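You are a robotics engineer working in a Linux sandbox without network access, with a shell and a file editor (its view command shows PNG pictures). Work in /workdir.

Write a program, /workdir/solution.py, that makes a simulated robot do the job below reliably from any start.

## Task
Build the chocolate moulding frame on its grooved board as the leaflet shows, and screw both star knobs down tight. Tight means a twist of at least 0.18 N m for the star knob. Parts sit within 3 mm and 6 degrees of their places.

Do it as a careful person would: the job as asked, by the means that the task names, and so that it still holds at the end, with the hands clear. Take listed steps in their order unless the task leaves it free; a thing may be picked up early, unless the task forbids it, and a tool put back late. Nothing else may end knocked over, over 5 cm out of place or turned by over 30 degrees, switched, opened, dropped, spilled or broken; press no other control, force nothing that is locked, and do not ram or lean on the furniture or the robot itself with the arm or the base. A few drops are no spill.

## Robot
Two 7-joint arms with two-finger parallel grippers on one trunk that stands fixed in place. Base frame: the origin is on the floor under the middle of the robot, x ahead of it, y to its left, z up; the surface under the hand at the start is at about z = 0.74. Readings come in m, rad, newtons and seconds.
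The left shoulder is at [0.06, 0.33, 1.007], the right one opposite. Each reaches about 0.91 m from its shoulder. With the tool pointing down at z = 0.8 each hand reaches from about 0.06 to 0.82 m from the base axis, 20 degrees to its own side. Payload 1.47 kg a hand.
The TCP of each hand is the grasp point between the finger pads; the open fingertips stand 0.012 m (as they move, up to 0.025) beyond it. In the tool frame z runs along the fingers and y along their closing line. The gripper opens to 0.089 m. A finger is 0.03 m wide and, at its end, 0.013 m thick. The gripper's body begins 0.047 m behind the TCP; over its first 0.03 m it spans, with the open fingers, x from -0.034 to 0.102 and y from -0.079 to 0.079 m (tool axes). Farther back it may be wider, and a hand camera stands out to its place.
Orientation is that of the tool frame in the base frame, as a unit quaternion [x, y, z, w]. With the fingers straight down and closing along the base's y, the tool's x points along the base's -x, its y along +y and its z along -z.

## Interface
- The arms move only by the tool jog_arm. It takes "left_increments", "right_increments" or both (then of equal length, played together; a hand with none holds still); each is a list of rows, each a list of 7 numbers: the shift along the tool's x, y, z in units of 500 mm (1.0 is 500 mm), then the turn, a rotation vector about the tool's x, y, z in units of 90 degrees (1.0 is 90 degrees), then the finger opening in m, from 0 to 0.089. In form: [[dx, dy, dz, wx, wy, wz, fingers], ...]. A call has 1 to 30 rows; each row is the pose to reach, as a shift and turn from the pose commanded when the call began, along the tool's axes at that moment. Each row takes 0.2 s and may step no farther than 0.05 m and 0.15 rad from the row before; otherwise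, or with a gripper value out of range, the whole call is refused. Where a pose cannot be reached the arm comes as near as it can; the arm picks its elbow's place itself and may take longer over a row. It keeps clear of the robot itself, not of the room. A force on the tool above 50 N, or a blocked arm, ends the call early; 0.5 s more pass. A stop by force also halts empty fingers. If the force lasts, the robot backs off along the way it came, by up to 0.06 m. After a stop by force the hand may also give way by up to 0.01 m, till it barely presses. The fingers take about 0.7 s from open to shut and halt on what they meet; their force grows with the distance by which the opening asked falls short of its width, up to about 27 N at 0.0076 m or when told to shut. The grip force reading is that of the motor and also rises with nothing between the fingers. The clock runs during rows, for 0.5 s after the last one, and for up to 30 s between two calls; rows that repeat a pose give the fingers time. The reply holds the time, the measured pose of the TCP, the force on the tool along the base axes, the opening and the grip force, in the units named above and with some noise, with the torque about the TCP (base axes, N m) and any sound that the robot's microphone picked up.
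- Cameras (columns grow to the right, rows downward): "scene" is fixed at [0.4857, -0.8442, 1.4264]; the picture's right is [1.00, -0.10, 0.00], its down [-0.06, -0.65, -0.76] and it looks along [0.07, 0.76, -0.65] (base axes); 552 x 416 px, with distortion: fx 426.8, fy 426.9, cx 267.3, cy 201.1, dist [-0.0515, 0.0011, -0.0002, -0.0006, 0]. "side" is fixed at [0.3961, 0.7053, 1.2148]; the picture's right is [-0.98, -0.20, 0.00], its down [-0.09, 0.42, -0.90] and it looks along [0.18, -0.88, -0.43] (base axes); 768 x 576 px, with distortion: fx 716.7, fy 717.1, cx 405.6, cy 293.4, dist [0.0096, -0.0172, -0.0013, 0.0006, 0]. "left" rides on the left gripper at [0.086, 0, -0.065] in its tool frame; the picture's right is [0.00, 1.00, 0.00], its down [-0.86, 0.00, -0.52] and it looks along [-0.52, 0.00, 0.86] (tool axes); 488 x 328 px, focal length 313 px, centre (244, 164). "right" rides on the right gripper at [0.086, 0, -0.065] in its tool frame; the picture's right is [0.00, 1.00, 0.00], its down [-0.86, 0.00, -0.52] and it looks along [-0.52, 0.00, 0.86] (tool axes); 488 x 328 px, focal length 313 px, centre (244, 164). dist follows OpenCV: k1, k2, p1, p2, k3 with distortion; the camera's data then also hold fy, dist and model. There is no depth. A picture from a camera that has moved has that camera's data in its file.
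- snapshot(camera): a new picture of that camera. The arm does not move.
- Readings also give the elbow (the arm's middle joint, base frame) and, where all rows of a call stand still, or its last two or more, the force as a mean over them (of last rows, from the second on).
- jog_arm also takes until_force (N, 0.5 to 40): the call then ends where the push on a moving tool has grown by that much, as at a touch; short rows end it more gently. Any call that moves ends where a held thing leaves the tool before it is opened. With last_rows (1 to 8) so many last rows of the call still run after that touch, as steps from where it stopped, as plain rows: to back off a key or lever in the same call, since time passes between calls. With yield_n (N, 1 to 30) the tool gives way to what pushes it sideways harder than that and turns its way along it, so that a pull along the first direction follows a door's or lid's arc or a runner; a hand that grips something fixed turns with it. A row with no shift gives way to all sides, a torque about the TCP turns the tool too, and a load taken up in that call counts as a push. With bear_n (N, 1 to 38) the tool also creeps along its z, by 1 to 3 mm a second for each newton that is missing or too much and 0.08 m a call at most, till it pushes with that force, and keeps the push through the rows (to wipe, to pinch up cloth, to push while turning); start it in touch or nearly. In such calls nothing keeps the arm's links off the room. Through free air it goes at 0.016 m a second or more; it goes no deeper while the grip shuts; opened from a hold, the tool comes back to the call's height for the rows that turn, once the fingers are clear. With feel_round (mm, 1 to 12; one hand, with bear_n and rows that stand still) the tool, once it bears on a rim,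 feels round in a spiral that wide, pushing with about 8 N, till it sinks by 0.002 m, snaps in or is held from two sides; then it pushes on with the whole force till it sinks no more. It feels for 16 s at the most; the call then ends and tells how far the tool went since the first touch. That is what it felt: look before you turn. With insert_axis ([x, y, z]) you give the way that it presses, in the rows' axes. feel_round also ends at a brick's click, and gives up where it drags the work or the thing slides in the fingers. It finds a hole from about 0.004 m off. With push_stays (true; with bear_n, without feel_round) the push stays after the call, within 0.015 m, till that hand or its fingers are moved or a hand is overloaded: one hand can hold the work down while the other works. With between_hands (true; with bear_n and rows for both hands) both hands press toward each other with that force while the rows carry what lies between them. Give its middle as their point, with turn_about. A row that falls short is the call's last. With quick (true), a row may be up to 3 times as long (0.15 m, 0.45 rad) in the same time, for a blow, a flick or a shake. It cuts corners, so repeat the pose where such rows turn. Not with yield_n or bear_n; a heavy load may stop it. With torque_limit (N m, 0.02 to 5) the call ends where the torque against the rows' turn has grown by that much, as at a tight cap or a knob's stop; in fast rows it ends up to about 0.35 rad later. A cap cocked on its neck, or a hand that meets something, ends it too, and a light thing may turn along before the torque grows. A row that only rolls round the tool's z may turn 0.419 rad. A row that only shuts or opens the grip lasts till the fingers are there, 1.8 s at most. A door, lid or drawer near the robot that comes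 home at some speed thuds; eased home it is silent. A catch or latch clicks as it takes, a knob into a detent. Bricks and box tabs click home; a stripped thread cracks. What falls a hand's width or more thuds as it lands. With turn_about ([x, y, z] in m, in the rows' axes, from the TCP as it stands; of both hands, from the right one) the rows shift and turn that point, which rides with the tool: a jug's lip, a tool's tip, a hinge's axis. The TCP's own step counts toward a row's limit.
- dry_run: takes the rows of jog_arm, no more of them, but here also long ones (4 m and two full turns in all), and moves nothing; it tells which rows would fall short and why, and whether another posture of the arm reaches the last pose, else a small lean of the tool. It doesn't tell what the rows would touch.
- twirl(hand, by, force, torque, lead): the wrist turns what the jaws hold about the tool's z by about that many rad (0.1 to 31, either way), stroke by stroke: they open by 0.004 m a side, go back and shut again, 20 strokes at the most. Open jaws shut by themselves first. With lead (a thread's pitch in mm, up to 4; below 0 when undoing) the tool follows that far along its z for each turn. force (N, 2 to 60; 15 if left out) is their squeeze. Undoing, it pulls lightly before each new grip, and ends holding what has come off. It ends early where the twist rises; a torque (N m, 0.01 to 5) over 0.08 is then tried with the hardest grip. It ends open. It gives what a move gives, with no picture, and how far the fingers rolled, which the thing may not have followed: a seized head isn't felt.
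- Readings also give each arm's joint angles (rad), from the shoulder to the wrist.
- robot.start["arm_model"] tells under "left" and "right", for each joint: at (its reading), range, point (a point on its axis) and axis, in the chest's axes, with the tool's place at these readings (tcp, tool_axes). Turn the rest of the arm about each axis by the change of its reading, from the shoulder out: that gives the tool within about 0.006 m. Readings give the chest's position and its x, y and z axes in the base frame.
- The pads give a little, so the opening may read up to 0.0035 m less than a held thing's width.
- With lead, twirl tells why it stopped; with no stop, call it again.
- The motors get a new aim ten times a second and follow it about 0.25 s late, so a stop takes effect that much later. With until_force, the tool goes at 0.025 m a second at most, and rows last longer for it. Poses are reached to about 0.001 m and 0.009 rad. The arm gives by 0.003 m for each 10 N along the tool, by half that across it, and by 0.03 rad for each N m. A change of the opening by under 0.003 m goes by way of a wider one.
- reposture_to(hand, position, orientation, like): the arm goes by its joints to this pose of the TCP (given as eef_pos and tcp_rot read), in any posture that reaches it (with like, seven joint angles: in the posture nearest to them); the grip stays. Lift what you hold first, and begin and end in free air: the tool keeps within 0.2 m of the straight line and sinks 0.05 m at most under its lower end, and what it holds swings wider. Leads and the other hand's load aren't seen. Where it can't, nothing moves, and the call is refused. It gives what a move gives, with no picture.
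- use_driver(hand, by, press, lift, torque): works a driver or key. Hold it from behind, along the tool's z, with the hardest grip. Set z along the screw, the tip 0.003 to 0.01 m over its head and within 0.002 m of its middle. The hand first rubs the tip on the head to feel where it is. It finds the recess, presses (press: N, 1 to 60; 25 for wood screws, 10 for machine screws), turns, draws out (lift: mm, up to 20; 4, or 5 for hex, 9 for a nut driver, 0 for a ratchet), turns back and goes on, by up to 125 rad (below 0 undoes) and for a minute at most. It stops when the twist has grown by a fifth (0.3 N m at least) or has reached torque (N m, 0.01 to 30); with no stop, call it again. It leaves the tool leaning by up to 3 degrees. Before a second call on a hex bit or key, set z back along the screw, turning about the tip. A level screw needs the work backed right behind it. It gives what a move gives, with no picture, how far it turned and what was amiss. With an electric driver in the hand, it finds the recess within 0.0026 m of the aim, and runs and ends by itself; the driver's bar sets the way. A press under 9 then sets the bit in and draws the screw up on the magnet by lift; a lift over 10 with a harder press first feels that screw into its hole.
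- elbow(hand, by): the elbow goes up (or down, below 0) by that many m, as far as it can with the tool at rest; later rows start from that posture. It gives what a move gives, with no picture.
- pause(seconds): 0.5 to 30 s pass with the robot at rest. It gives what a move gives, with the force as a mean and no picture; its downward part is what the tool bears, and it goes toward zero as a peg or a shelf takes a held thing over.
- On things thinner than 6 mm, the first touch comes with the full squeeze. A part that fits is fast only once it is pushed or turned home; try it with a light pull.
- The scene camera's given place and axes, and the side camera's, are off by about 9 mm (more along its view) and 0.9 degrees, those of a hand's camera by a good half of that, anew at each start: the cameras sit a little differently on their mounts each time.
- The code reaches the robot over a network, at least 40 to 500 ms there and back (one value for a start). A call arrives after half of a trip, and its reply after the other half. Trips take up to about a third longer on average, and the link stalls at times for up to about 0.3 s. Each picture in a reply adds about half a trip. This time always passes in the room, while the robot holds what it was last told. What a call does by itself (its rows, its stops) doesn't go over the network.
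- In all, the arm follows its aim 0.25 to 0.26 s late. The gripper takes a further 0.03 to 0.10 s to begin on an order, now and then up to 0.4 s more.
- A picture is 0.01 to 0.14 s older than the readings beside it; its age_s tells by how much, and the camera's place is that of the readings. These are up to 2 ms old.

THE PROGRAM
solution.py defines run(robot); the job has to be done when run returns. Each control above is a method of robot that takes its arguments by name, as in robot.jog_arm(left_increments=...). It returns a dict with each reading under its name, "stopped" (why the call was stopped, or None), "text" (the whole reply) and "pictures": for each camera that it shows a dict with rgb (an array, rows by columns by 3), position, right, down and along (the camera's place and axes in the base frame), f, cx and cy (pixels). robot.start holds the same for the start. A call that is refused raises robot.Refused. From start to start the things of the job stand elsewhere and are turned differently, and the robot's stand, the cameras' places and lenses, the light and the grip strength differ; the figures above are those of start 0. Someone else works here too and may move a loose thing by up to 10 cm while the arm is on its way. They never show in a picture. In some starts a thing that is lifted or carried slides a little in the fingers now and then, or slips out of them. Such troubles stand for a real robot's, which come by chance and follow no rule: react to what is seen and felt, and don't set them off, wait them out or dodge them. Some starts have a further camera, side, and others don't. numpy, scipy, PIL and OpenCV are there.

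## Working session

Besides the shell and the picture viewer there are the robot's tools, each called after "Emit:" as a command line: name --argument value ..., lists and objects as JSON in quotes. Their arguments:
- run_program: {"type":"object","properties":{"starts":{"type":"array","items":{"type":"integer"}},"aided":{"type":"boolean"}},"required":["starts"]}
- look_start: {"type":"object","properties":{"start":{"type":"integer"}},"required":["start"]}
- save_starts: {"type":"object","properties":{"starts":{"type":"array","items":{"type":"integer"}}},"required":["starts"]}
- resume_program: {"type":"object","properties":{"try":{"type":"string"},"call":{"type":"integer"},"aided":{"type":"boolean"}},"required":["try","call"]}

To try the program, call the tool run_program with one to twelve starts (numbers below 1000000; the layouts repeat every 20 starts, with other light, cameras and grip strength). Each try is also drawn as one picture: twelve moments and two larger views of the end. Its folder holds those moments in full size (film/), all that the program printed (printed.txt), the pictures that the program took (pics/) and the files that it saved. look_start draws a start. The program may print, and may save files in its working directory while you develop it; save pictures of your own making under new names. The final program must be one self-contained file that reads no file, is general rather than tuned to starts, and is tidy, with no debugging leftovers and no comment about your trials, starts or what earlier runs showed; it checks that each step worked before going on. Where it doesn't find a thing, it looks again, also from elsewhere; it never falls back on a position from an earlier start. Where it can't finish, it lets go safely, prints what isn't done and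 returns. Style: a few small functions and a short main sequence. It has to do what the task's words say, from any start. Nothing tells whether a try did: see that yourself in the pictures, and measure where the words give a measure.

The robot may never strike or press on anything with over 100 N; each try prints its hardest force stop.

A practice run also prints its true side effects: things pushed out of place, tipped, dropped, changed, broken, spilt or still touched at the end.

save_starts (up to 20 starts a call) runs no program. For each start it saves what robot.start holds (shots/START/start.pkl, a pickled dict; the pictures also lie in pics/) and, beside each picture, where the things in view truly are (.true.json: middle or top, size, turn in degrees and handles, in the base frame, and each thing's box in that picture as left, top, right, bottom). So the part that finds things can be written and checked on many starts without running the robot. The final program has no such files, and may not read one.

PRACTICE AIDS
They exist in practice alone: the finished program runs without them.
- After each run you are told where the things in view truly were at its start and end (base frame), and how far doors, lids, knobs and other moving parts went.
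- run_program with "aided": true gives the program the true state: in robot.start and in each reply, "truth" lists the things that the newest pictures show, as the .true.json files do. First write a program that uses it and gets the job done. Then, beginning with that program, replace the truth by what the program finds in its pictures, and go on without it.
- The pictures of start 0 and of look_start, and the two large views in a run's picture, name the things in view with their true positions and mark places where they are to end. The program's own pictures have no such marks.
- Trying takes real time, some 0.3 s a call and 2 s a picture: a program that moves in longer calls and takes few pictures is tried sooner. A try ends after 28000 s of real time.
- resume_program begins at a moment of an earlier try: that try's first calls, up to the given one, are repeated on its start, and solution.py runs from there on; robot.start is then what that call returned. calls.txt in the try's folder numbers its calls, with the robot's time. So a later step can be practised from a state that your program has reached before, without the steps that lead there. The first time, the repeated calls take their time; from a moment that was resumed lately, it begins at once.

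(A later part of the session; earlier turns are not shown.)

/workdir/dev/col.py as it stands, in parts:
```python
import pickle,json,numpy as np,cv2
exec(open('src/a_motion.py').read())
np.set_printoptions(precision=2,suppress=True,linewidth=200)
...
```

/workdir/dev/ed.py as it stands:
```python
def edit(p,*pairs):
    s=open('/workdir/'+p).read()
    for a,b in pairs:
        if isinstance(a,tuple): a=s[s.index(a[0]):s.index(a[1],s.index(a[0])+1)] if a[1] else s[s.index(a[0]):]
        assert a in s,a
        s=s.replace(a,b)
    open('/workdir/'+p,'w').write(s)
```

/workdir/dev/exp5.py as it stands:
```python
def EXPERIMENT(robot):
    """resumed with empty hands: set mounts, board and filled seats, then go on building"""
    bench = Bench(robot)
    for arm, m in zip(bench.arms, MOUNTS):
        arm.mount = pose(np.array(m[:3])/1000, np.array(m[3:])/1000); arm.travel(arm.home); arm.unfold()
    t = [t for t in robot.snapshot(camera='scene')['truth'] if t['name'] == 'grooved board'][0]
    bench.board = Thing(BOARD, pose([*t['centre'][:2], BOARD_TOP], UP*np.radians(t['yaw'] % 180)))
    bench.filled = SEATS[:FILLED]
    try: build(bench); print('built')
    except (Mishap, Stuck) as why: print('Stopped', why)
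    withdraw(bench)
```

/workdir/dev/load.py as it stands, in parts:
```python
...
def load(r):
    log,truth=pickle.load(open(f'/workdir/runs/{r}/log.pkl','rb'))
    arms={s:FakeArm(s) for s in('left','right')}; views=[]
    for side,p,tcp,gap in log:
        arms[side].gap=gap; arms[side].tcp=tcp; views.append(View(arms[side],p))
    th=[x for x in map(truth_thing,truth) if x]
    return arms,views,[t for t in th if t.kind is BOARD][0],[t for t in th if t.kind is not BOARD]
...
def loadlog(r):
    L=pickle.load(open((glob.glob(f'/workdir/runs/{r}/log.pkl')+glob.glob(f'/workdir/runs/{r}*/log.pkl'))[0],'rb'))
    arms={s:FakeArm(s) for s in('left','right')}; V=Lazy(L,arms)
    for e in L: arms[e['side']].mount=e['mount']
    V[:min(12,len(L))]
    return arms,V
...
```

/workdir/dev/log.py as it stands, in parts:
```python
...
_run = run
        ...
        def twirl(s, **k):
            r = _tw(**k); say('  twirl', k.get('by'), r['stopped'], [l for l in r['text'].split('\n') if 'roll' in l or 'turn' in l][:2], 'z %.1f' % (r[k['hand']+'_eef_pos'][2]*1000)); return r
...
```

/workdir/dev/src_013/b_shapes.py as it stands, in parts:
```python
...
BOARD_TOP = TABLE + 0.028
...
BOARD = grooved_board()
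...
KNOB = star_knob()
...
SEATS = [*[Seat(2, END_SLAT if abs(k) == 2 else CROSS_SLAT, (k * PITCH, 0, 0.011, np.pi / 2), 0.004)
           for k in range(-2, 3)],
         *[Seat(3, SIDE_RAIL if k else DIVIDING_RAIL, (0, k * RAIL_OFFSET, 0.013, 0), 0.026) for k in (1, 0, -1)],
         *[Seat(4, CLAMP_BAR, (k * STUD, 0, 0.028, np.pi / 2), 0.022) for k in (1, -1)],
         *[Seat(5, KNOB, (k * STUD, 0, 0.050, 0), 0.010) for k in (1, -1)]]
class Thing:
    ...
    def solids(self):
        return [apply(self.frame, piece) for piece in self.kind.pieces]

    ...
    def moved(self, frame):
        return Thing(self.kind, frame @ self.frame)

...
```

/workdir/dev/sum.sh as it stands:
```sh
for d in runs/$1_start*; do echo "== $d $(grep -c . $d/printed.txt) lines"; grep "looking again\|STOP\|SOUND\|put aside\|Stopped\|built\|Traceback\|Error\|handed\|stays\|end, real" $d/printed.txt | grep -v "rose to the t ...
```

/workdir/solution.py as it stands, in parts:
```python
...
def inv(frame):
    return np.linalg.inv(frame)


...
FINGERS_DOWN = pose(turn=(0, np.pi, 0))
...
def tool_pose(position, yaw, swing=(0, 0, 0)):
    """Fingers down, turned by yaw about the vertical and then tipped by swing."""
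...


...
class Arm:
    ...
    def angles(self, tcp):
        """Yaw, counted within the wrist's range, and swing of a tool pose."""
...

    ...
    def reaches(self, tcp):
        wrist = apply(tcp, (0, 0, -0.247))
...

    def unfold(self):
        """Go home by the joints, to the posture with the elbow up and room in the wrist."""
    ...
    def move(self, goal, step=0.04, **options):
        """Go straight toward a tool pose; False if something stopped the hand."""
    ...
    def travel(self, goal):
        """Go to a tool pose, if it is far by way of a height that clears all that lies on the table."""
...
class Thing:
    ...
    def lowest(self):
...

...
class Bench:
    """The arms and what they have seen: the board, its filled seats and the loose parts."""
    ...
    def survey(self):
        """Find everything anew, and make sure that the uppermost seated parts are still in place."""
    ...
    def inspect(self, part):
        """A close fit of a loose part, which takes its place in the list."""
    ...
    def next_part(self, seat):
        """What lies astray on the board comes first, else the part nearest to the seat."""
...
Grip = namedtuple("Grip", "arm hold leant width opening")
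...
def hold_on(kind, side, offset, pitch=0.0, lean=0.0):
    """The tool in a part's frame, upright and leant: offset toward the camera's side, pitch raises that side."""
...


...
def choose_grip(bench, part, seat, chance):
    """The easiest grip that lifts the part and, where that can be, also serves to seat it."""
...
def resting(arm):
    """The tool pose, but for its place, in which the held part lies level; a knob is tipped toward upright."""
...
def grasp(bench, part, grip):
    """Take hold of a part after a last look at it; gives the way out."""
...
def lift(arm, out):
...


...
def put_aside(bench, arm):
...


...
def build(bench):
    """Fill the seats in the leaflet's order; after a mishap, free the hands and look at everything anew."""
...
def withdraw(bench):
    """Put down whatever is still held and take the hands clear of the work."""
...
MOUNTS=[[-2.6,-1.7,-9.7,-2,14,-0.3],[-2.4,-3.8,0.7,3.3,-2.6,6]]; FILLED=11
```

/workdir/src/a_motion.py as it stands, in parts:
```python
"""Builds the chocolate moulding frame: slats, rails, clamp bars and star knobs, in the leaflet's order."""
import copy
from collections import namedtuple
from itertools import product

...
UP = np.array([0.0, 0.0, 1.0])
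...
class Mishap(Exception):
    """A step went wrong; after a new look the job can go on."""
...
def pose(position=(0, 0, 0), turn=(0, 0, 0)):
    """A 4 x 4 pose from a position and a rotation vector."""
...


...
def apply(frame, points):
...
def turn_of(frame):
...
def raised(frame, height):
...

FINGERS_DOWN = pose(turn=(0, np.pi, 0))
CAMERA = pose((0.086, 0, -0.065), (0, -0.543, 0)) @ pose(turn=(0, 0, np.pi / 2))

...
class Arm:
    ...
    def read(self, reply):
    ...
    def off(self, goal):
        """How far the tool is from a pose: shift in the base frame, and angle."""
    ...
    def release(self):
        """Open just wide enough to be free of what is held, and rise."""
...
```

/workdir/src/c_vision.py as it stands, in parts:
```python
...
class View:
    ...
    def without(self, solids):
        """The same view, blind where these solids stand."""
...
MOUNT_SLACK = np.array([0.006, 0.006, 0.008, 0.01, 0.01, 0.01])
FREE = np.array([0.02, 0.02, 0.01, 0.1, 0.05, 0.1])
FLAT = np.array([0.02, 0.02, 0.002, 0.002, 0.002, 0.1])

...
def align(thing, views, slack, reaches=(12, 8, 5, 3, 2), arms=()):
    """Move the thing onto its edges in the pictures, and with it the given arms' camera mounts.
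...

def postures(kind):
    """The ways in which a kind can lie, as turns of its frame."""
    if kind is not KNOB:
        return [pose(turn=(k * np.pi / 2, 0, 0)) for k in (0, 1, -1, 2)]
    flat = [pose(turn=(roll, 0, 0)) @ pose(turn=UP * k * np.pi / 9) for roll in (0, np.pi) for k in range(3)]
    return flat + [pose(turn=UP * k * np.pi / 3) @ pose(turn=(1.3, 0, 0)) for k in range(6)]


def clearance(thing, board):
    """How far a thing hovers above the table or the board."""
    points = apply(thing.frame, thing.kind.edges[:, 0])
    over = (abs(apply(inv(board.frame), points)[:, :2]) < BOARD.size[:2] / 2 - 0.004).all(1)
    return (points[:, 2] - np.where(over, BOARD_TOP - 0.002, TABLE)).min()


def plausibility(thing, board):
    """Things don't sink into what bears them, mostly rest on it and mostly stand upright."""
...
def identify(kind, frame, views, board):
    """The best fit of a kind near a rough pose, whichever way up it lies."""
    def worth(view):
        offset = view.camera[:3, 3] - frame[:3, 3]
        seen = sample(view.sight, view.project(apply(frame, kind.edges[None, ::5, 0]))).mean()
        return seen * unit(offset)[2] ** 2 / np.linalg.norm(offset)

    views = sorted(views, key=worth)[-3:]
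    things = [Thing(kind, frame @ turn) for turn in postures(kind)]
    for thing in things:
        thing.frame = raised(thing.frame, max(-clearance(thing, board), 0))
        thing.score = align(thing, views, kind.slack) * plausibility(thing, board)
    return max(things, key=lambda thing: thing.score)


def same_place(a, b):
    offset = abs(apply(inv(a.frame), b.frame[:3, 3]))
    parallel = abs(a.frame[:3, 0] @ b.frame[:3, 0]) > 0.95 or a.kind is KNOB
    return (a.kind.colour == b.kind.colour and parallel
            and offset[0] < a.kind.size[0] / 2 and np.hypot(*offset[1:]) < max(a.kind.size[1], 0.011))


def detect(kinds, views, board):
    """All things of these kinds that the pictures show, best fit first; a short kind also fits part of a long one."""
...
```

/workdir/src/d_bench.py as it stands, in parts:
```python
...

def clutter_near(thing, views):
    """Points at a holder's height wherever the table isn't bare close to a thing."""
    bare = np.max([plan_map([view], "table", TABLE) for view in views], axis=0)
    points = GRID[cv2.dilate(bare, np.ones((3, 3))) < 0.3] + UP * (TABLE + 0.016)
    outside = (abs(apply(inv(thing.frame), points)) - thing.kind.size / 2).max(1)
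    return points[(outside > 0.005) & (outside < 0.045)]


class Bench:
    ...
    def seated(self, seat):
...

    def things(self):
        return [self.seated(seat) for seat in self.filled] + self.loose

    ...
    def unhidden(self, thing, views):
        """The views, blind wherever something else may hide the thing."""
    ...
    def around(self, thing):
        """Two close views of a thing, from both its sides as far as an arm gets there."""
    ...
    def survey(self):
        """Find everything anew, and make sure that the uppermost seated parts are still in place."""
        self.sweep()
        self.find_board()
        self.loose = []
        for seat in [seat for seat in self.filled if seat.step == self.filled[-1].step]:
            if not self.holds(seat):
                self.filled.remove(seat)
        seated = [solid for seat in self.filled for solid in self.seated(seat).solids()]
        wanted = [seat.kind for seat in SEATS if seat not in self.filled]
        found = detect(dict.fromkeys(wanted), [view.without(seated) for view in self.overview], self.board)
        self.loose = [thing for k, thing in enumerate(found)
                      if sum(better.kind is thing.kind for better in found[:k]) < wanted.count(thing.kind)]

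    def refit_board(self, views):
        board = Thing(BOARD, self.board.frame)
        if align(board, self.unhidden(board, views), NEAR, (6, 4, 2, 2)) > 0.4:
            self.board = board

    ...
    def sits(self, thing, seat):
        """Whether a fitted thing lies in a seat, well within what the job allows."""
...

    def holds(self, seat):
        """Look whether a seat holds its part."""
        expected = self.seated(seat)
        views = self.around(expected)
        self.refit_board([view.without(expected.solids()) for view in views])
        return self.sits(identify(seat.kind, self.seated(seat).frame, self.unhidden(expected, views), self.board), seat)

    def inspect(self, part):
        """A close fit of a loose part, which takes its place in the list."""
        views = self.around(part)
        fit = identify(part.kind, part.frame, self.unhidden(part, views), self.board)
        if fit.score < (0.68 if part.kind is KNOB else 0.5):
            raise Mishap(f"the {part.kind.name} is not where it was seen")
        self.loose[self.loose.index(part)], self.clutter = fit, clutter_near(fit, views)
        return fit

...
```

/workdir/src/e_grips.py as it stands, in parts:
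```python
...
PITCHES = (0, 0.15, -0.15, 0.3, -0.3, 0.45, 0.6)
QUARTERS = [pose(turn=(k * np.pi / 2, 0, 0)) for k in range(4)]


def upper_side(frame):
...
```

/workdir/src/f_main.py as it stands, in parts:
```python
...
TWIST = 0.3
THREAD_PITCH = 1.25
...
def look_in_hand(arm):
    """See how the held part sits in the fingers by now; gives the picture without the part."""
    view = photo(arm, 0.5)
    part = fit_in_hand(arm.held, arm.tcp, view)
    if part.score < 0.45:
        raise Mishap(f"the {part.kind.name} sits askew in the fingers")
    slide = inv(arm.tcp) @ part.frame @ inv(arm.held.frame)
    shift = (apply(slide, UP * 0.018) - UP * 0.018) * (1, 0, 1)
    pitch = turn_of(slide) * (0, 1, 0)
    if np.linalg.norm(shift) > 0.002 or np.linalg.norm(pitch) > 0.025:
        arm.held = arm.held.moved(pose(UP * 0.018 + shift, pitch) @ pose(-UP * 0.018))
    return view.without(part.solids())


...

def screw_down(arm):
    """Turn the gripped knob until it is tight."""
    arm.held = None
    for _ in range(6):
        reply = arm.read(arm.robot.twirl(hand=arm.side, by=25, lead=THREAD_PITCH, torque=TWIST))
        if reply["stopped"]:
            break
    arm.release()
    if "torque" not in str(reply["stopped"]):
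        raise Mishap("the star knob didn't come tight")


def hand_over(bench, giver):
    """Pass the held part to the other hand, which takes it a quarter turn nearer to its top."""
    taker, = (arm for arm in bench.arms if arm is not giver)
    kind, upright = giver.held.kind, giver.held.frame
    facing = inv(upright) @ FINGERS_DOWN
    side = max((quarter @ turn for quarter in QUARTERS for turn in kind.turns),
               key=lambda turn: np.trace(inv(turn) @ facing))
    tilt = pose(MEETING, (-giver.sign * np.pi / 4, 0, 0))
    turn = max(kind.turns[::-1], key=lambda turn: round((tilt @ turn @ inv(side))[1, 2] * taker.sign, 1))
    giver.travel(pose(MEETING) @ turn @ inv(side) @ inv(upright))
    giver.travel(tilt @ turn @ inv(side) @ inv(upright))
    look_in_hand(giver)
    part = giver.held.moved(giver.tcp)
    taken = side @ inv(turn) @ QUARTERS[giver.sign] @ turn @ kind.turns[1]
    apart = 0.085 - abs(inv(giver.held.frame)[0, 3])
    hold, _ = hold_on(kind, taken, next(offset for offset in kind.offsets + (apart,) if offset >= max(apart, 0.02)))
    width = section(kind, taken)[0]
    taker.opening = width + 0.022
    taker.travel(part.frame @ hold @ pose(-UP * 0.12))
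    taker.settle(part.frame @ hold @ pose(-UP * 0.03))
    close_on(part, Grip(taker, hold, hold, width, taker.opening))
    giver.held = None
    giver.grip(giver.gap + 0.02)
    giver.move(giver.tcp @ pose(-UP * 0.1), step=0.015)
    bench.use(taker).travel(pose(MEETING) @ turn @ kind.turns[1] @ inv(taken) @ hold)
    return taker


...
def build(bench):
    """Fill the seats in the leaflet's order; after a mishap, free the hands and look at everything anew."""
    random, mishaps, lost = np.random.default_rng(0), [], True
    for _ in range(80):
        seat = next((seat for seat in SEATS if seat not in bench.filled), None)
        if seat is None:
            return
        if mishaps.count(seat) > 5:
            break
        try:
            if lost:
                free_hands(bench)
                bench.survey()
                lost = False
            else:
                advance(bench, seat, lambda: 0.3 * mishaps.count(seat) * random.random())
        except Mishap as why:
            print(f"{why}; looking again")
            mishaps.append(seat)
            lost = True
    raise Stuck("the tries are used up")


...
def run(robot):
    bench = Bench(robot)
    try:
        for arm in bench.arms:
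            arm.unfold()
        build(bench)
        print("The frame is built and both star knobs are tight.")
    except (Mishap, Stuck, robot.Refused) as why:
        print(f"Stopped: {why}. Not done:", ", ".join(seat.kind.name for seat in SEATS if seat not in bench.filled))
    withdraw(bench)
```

```bash
cd /workdir && export OMP_NUM_THREADS=1 OPENBLAS_NUM_THREADS=1 && cat > /tmp/e5.py <<'E'
exec(open('dev/ed.py').read())
edit('src/a_motion.py',('import copy\n','import copy\nimport re\n'),
('FINGERS_DOWN = pose(turn=(0, np.pi, 0))\n','QUARTERS = [pose(turn=(k * np.pi / 2, 0, 0)) for k in range(4)]\nFINGERS_DOWN = pose(turn=(0, np.pi, 0))\n'))
edit('src/e_grips.py',('QUARTERS = [pose(turn=(k * np.pi / 2, 0, 0)) for k in range(4)]\n',''))
edit('src/c_vision.py',
('''FREE = np.array([0.02, 0.02, 0.01, 0.1, 0.05, 0.1])
''','''LEVEL = np.array([0.02, 0.02, 0.01, 0.002, 0.002, 0.5])
'''),
(('def postures(kind)','def clearance'),'''def postures(kind, frame):
    """The ways in which a kind can lie near a rough pose, each with how far it may be off."""
    if kind is not KNOB:
        return [(frame @ turn, kind.slack) for turn in QUARTERS]
    flat = [(yaw, roll, LEVEL) for yaw in np.arange(3) * np.pi / 9 for roll in (0, np.pi)]
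    toppled = [(yaw, 1.15, kind.slack) for yaw in np.arange(8) * np.pi / 4]
    return [(pose(frame[:3, 3], UP * yaw) @ pose(turn=(roll, 0, 0)), slack) for yaw, roll, slack in flat + toppled]


'''),
(('    views = sorted(views, key=worth)','def same_place'),'''    views, things = sorted(views, key=worth)[-3:], []
    for start, slack in postures(kind, frame):
        thing = Thing(kind, raised(start, max(-clearance(Thing(kind, start), board), 0)))
        thing.score = align(thing, views, slack) * plausibility(thing, board)
        things.append(thing)
    return max(things, key=lambda thing: thing.score)


'''))
edit('src/d_bench.py',
(('    def holds(self, seat)','    def inspect'),'''    def occupant(self, seat):
        """The best fit of a seat's part to new pictures of that seat."""
        expected = self.seated(seat)
        views = self.around(expected)
        self.refit_board([view.without(expected.solids()) for view in views])
        return identify(seat.kind, self.seated(seat).frame, self.unhidden(expected, views), self.board)

    def holds(self, seat):
        return self.sits(self.occupant(seat), seat)

'''),
('''        if fit.score < (0.68 if part.kind is KNOB else 0.5):''','''        if not convincing(fit):'''),
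('''def clutter_near''','''def convincing(fit):
    """A knob has to fit more closely than the long parts, since many dark things resemble it."""
    return fit.score > (0.65 if fit.kind is KNOB else 0.5)


def clutter_near'''),
(('        wanted = [seat.kind','    def refit_board'),'''        wanted = [seat.kind for seat in self.empty()]
        found = detect(dict.fromkeys(wanted), [view.without(seated) for view in self.overview], self.board)
        if wanted[0] is KNOB:
            found[:0] = filter(convincing, [self.occupant(self.empty()[0])])
        self.loose = [thing for k, thing in enumerate(found)
                      if sum(better.kind is thing.kind for better in found[:k]) < wanted.count(thing.kind)]

'''),
('''    def things(self):''','''    def empty(self):
        return [seat for seat in SEATS if seat not in self.filled]

    def things(self):'''))
edit('src/f_main.py',
(('    shift = (apply(slide','    return view.without(part'),'''    shift, pitch = (apply(slide, UP * 0.018) - UP * 0.018) * (1, 0, 1), turn_of(slide) * (0, 1, 0)
    shift *= np.linalg.norm(shift) > 0.002
    pitch *= np.linalg.norm(pitch) * part.kind.size[0] > 0.005
    arm.held = arm.held.moved(pose(UP * 0.018 + shift, pitch) @ pose(-UP * 0.018))
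'''),
(('def screw_down','def hand_over'),'''def twist_reached(stop):
    """The twist that twirl's reason for stopping tells of."""
    figure = re.search(r"([0-9.]+) N m", stop)
    return float(figure[1]) if figure else TWIST * ("torque" in stop)


def screw_down(arm):
    """Turn the gripped knob until it is tight."""
    arm.held, twist = None, 0.0
    for _ in range(6):
        stop = arm.read(arm.robot.twirl(hand=arm.side, by=25, lead=THREAD_PITCH, torque=TWIST))["stopped"]
        twist = twist_reached(stop or "")
        if stop and not 0 < twist < 0.25:
            break
    arm.release()
    if twist < 0.2:
        raise Mishap("the star knob didn't come tight")


'''),
('''        seat = next((seat for seat in SEATS if seat not in bench.filled), None)
        if seat is None:
            return
''','''        if not bench.empty():
            return
        seat = bench.empty()[0]
'''),
('for seat in SEATS if seat not in bench.filled))','for seat in bench.empty()))'))
E
python3 /tmp/e5.py; grep -n "FREE" src/*.py; cat > dev/t15.py <<'E'
# replay knob inspections / seat checks
exec(open('dev/load.py').read())
for r in sys.argv[1:]:
    arms,V=loadlog(r); out=[]; i=0
    while i<len(V)-1:
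        e=V.L[i]
        if 'around' not in e['why']: i+=1; continue
        T=[x for x in map(truth_thing,e['truth']+V.L[i+1]['truth']) if x]; c=e['tcp']@CAMERA; c2=V.L[i+1]['tcp']@CAMERA
        span_=0.19+0.25*0.036; p=c[:3,3]+span_*c[:3,2]
        if np.linalg.norm(p-c2[:3,3]-span_*c2[:3,2])<0.012:
            b=[t for t in T if t.kind is BOARD]; b=b[0] if b else Thing(BOARD,pose((5,5,BOARD_TOP)))
            k=[t for t in T if t.kind is KNOB and np.linalg.norm(t.frame[:3,3]-p)<0.025]
            u=identify(KNOB,pose(p),V[i:i+2],b)
            out.append(f"{'H' if 'holds' in e['why'] else 'i'}{u.score:.2f}"+(f"{np.round((u.frame-k[0].frame)[:3,3]*1000).astype(int)}"+('' if abs(u.frame[2,2]-k[0].frame[2,2])<.02 else f" cos {u.frame[2,2]:.2f}/{k[0].frame[2,2]:.2f}") if k else ' FALSE'))
        i+=2
    print(r,' | '.join(out))
E
(python3 dev/t15.py 013_start3 013_start17 013_start19 013_start9 013_start10 > /tmp/a.txt 2>&1 &); python3 dev/t15.py 015_start1 015_start19 015_start20 015_start23 015_start25 015_start37; sleep 3; cat /tmp/a.txt
```

```text
015_start1 i0.88[0 0 0] | H0.79[ 0  0 -1] | i0.87[0 1 0] | H0.79[ 0  1 -1]
015_start19 i0.87[0 0 0] | H0.82[-1 -1  0] | i0.88[0 0 0] | H0.77[ 0 -1 -1]
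015_start20 i0.91[ 0 -1  0] | H0.82[ 0  0 -1] | i0.86[0 0 0] | H0.77[-1  0 -1]
015_start23 i0.95[0 0 0] | i0.83[0 0 0] | i0.94[0 0 0] | i0.91[0 0 0] | i0.89[-1  0  0] | i0.91[ 0  0 -1]
015_start25 i0.95[0 0 0] | H0.78[ 0  0 -1] | i0.90[-1  0 -1] | H0.76[-1  0 -1]
015_start37 i0.95[ 0  0 -1] | H0.82[ 0 -1 -1] | i0.86[0 0 0] | H0.82[ 0  0 -1]
```

```bash
cd /workdir && sleep 20; cat /tmp/a.txt; (cat src/*.py dev/log.py dev/exp5.py; echo "MOUNTS=[[-2.6,-1.7,-9.7,-2,14,-0.3],[-2.4,-3.8,0.7,3.3,-2.6,6]]; FILLED=11") > solution.py
```

```text
013_start3 i0.95[0 0 0] | i0.94[ 0  1 -1] | H0.78[ 0  1 -1] | i0.55 FALSE | H0.79[ 1  1 -1] | i0.43 FALSE | H0.79[ 1  1 -1] | i0.43 FALSE | H0.79[ 1  1 -1] | i0.61 FALSE
013_start17 i0.95[ 0  0 -1] | H0.82[-1  0  0] | i0.94[-1  1  0] | H0.83[-1 -1 -1] | i0.84[-1  0  0] cos 0.39/0.44 | i0.95[0 0 0] | i0.95[-1  0  0] | H0.83[-1  0 -1] | i0.58[ 0  0 -1] | H0.84[-1  0  0] | i0.49[-2  4 -6]
013_start19 i0.91[0 1 0] | i0.85[0 0 0] | i0.91[0 0 0] | H0.82[ 0  0 -2] | i0.84[0 0 0] | H0.81[0 0 0] | i0.53[0 0 0] | H0.79[ 0  0 -1] | i0.62[0 0 0] | H0.83[ 0  0 -1] | i0.57[ 0 -1  1]
013_start9 i0.93[ 0  0 -1] | H0.81[ 1  1 -1] | i0.88[-1  1  0] | H0.79[ 0  0 -1]
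013_start10 i0.82[ 0  0 -1] | H0.79[ 0 -1 -1] | i0.86[ 0  0 -1] | H0.83[ 0  0 -1]
```

Emit:
resume_program --try "013_start17" --call 566 --aided true

```text
start 17: the program ran to its end; ended at 1473 s after 83 calls; force stops 1, the hardest at 50 N; side effects: none; picture: runs/016_start17/film.png
truly, at the start (base frame, m): grooved board middle [0.564, -0.168, 0.778], turned -90.0 degrees; end slat middle [0.657, 0.166, 0.762], turned -5.0 degrees; cross slat middle [0.646, 0.046, 0.762], turned -5.0 degrees; cross slat middle [0.66, 0.206, 0.762], turned -5.0 degrees; cross slat middle [0.653, 0.126, 0.762], turned -5.0 degrees; end slat middle [0.65, 0.086, 0.762], turned -5.0 degrees; side rail middle [0.748, -0.158, 0.76], turned -89.0 degrees; dividing rail middle [0.79, -0.157, 0.76], turned -89.0 degrees; side rail middle [0.832, -0.156, 0.76], turned -89.0 degrees; clamp bar middle [0.612, -0.433, 0.75], turned 98.0 degrees; clamp bar middle [0.799, -0.516, 0.75], turned 95.0 degrees; star knob middle [0.708, -0.345, 0.752], turned 60.0 degrees; star knob middle [0.553, -0.541, 0.752], turned -167.0 degrees; cross slat holder middle [0.653, 0.126, 0.748], turned -95.0 degrees; grinding disc middle [0.547, -0.625, 0.754], turned -90.0 degrees
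truly, at the end (base frame, m): grooved board middle [0.633, -0.15, 0.778], turned -116.0 degrees; end slat middle [0.68, -0.053, 0.779], turned -26.0 degrees; cross slat middle [0.609, -0.198, 0.779], turned -26.0 degrees; cross slat middle [0.657, -0.101, 0.779], turned -26.0 degrees; cross slat middle [0.633, -0.15, 0.779], turned -26.0 degrees; end slat middle [0.585, -0.246, 0.779], turned -26.0 degrees; side rail middle [0.572, -0.119, 0.781], turned -116.0 degrees; dividing rail middle [0.633, -0.149, 0.781], turned -116.0 degrees; side rail middle [0.694, -0.179, 0.781], turned -116.0 degrees; clamp bar middle [0.612, -0.433, 0.75], turned 98.0 degrees; clamp bar middle [0.576, -0.267, 0.796], turned 64.0 degrees; star knob middle [0.69, -0.032, 0.818], turned 4.0 degrees; star knob middle [0.575, -0.268, 0.818], turned 174.0 degrees; grinding disc middle [0.547, -0.625, 0.754], turned -90.0 degrees; splash hood middle [0.697, -0.625, 0.768], turned -90.0 degrees; bridge bar middle [0.577, -0.72, 0.749], turned -90.0 degrees
 0.94 err[-0.4  0.9 -0.4] yaw0.3 tilt0.0/0.0
[1232s c49 p18]   grip right hold [-0. -0. 25.] pitch 0.00 lean 0.00 open 44
[1243s c53 p19]   hover 0.94 err[ 0.  -0.1 -0.5] yaw0.3 tilt0.0/0.0
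[1252s c59 p19]   shut gap 30.7 off [-1.3 -0.9 -0.1]
[1260s c64 p20]   in hand 0.9 0.9 moved [0. 0. 0.] pitch 0.0 err[ 0.1 -0.2 -0.5] yaw0.5 tilt0.1/0.0
[1263s c66 p21]   in hand 0.85 0.85 moved [0. 0. 0.] pitch 0.0 err[ 0.2  0.1 -0.4] yaw0.5 tilt0.3/0.0
[1285s c72 p21]   inserted True part at [-0.2  1.   4.5] None
[1285s c72 p21]   twirl 25 None ['fingers rolled: 16.581'] z 844.9
[1346s c73 p21]   twirl 25 None ['fingers rolled: 10.402'] z 842.0
[1415s c74 p21]   twirl 25 the twist at the wrist rose to the torque asked for ['fingers rolled: 7.33'] z 840.3
[1470s c81 p23]   board 0.7 err[-0.4 -0.1  0.2] yaw0.0 tilt0.1/0.0
[1470s c81 p23]   sits True 0.72 [ 0.5  1.  -0.6] err[ 0.   0.4 -0.5] yaw60.0 tilt0.0/0.0 | seat err[-0.4 -0.6  0.1] yaw70.0 tilt0.1/0.0
built
[1473s c82 p23] end, real 418 cpu 8
```

```bash
cd /workdir && cut -c1-170 runs/016_start17/printed.txt | head -14; head -8 runs/016_start17/moves.txt | cut -c1-100; wc -l runs/016_start17/calls.txt; tail -3 runs/016_start17/calls.txt; ls runs/016_start17/film | head -20
```

```text
[1155s c2 p0]   unfold left [0.08, 0.02, -0.34, 1.86, 0.0, 1.26, -1.0]
[1158s c4 p0]   unfold right [-0.47, 0.03, 0.22, 1.86, -0.0, 1.26, -0.99]
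[1205s c34 p12]   unfold right [-0.54, 0.03, 0.29, 1.86, -0.01, 1.26, -0.98]
[1212s c38 p14]   board 0.69 err[-0.3  0.4 -0. ] yaw0.4 tilt0.0/0.0
[1212s c38 p14]   sits True 0.79 [-0.6  0.1 -0.9] err[-0.1 -0.  -0.9] yaw60.1 tilt0.0/0.0 | seat err[ 0.5 -0.1 -0. ] yaw60.4 tilt0.0/0.0
[1220s c42 p16]   board 0.69 err[-0.1 -0.1  0.1] yaw0.4 tilt0.1/0.0
[1220s c42 p16] survey board 0.69 err[-0.1 -0.1  0.1] yaw0.4 tilt0.1/0.0 [array([-2.6, -1.7, -9.7, -2. , 14. , -0.3]), array([-2.4, -3.8,  0.7,  3.3, -2.6,  6. ])]
      star knob 0.96 [ 553 -541  752]
[1232s c49 p18] inspect star knob 0.94 err[-0.4  0.9 -0.4] yaw0.3 tilt0.0/0.0
[1232s c49 p18]   grip right hold [-0. -0. 25.] pitch 0.00 lean 0.00 open 44
[1243s c53 p19]   hover 0.94 err[ 0.  -0.1 -0.5] yaw0.3 tilt0.0/0.0
[1252s c59 p19]   shut gap 30.7 off [-1.3 -0.9 -0.1]
[1260s c64 p20]   in hand 0.9 0.9 moved [0. 0. 0.] pitch 0.0 err[ 0.1 -0.2 -0.5] yaw0.5 tilt0.1/0.0
[1263s c66 p21]   in hand 0.85 0.85 moved [0. 0. 0.] pitch 0.0 err[ 0.2  0.1 -0.4] yaw0.5 tilt0.3/0.0
1 l 2 EXPERIMENT/travel/go/move [ 531  449 1019] err 2.3 0.002 tw 2.15 st 0.485 [0.87, 0.06, -1.15, 
3 r 7 EXPERIMENT/travel/go/move [ 532 -453 1020] err 3.5 0.002 tw -2.15 st 0.486 [-0.47, 0.03, 0.22,
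5 l 11 look/travel/go/move [ 381  380 1060] err 1.1 0.006 tw 2.99 st 0.264 [-0.08, -0.99, -0.11, 2.7
7 l 5 look/travel/go/move [ 537  380 1060] err 2.6 0.006 tw 3.04 st 0.365 [-0.01, -0.37, -0.11, 2.36
9 l 6 look/travel/go/move [ 701  378 1059] err 2.5 0.006 tw 3.07 st 0.503 [0.02, 0.18, -0.11, 1.77, 
11 l 8 look/travel/go/move [ 704  103 1063] err 5.8 0.007 tw 3.48 st 0.547 [0.4, 0.34, -0.01, 1.53, 
12 l 2 look/travel/go/move [ 699  100 1059] err 1.6 0.005 tw 3.49 st 0.544 [0.41, 0.33, -0.02, 1.55,
14 l 5 look/travel/go/move [ 539  104 1063] err 5.6 0.005 tw 3.58 st 0.419 [0.48, -0.17, 0.03, 2.13,
649 runs/016_start17/calls.txt
647 1469.6 s jog_arm
648 1469.8 s snapshot
649 1473.3 s jog_arm
00_0s.png
01_36s.png
02_76s.png
03_159s.png
04_228s.png
05_316s.png
06_441s.png
07_609s.png
08_858s.png
09_1056s.png
10_1220s.png
11_1473s.png
```

View /workdir/runs/016_start17/film.png

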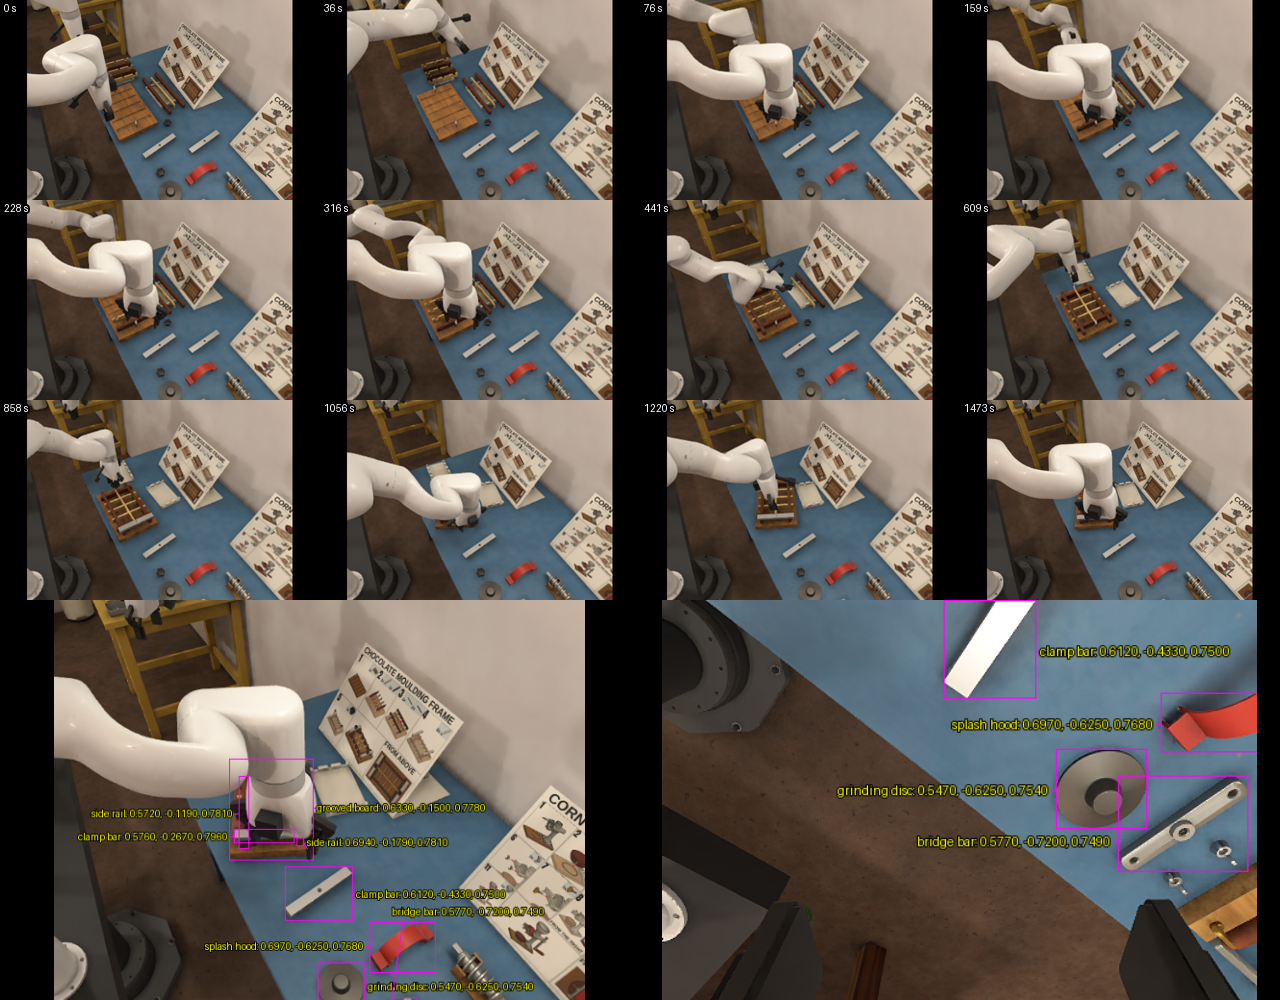

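```bash
cd /workdir && cat > dev/exp6.py <<'E'
ALWAYS = 1
def EXPERIMENT(robot):
    """build ten seats, then topple a knob on purpose and let the program recover"""
    c = [t for t in robot.start['truth'] if t['name'] == 'grooved board'][0]['centre']
    mode = next((m for k, m in MODES if np.hypot(c[0]-k[0], c[1]-k[1]) < 0.002), None)
    if mode is None: return _run(robot)
    bench = Bench(robot)
    for arm in bench.arms: arm.unfold()
    knobs = SEATS[10:]; del SEATS[10:]
    build(bench); SEATS.extend(knobs); bench.survey(); seat = knobs[0]
    def drop_in_cell(arm):
        level = resting(arm); part = arm.held.moved(level)
        place = apply(bench.board.frame, (0.027, 0.034, 0.03))
        level = pose(place-part.frame[:3, 3]*(1, 1, 0)-UP*part.lowest())@level
        tcp = next(t for t in (pose(place, UP*a)@pose(-place)@level for a in np.arange(0, 6.3, 0.4)) if arm.reaches(t))
        arm.travel(raised(tcp, 0.03)); arm.move(raised(tcp, 0.004), step=0.003, until_force=6); arm.release()
    part = bench.next_part(seat)
    if mode == 'cell':
        grip = choose_grip(bench, part, seat, lambda: 0); lift(grip.arm, grasp(bench, part, grip)); drop_in_cell(grip.arm)
    else:
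        G = globals(); _resting = resting
        G['resting'] = lambda arm: tool_pose((0, 0, 0), arm.angles(arm.tcp)[0]) @ pose(turn=(0, 0.98, 0))
        arm = bench.arms[1]
        hold = next(h for h in (hold_on(KNOB, t, 0, -0.3)[0] for t in KNOB.turns) if arm.reaches(part.frame@h))
        lift(arm, grasp(bench, part, Grip(arm, hold, hold, 0.031, 0.046))); put_aside(bench, arm)
        part = bench.inspect(bench.loose[-1]); axis = part.frame[:3, 2]; print('axis', axis*10)
        tcp = pose(apply(part.frame, UP*0.005), UP*np.arctan2(axis[1], axis[0])) @ pose(turn=(0, -0.4, 0)) @ FINGERS_DOWN @ pose(-UP*0.021)
        arm = next((a for a in bench.arms[::-1] if a.reaches(tcp)), arm); hold = inv(part.frame)@tcp
        lift(arm, grasp(bench, part, Grip(arm, hold, hold, 0.034, 0.05)))
        if mode == 'flipcell': drop_in_cell(arm)
        else: put_aside(bench, arm)
        G['resting'] = _resting
    print('SABOTAGED', mode, [(t['centre'], t['tilt']) for t in robot.snapshot(camera='scene')['truth'] if t['name'] == 'star knob'])
    try: build(bench); print('built')
    except (Mishap, Stuck) as why: print('Stopped', why)
    withdraw(bench)
E
python3 - <<'E' > /tmp/modes.py
import json,glob
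out=[]
for s,m in ((2,'flip'),(7,'flip'),(8,'cell'),(11,'flipcell')):
    c=[t['centre'] for f in glob.glob(f'/workdir/shots/{s}/pics/*.true.json') for t in json.load(open(f))['things'] if t['name']=='grooved board'][0]
    out.append((c[:2],m))
print('MODES =',out)
E
cat /tmp/modes.py; cat src/*.py dev/log.py dev/exp6.py /tmp/modes.py > solution.py; sed -i 's/built\\|/built\\|SABOT\\|/' dev/sum.sh
```

```text
MODES = [([0.474, -0.123], 'flip'), ([0.466, 0.035], 'flip'), ([0.367, 0.028], 'cell'), ([0.487, -0.072], 'flipcell')]
```

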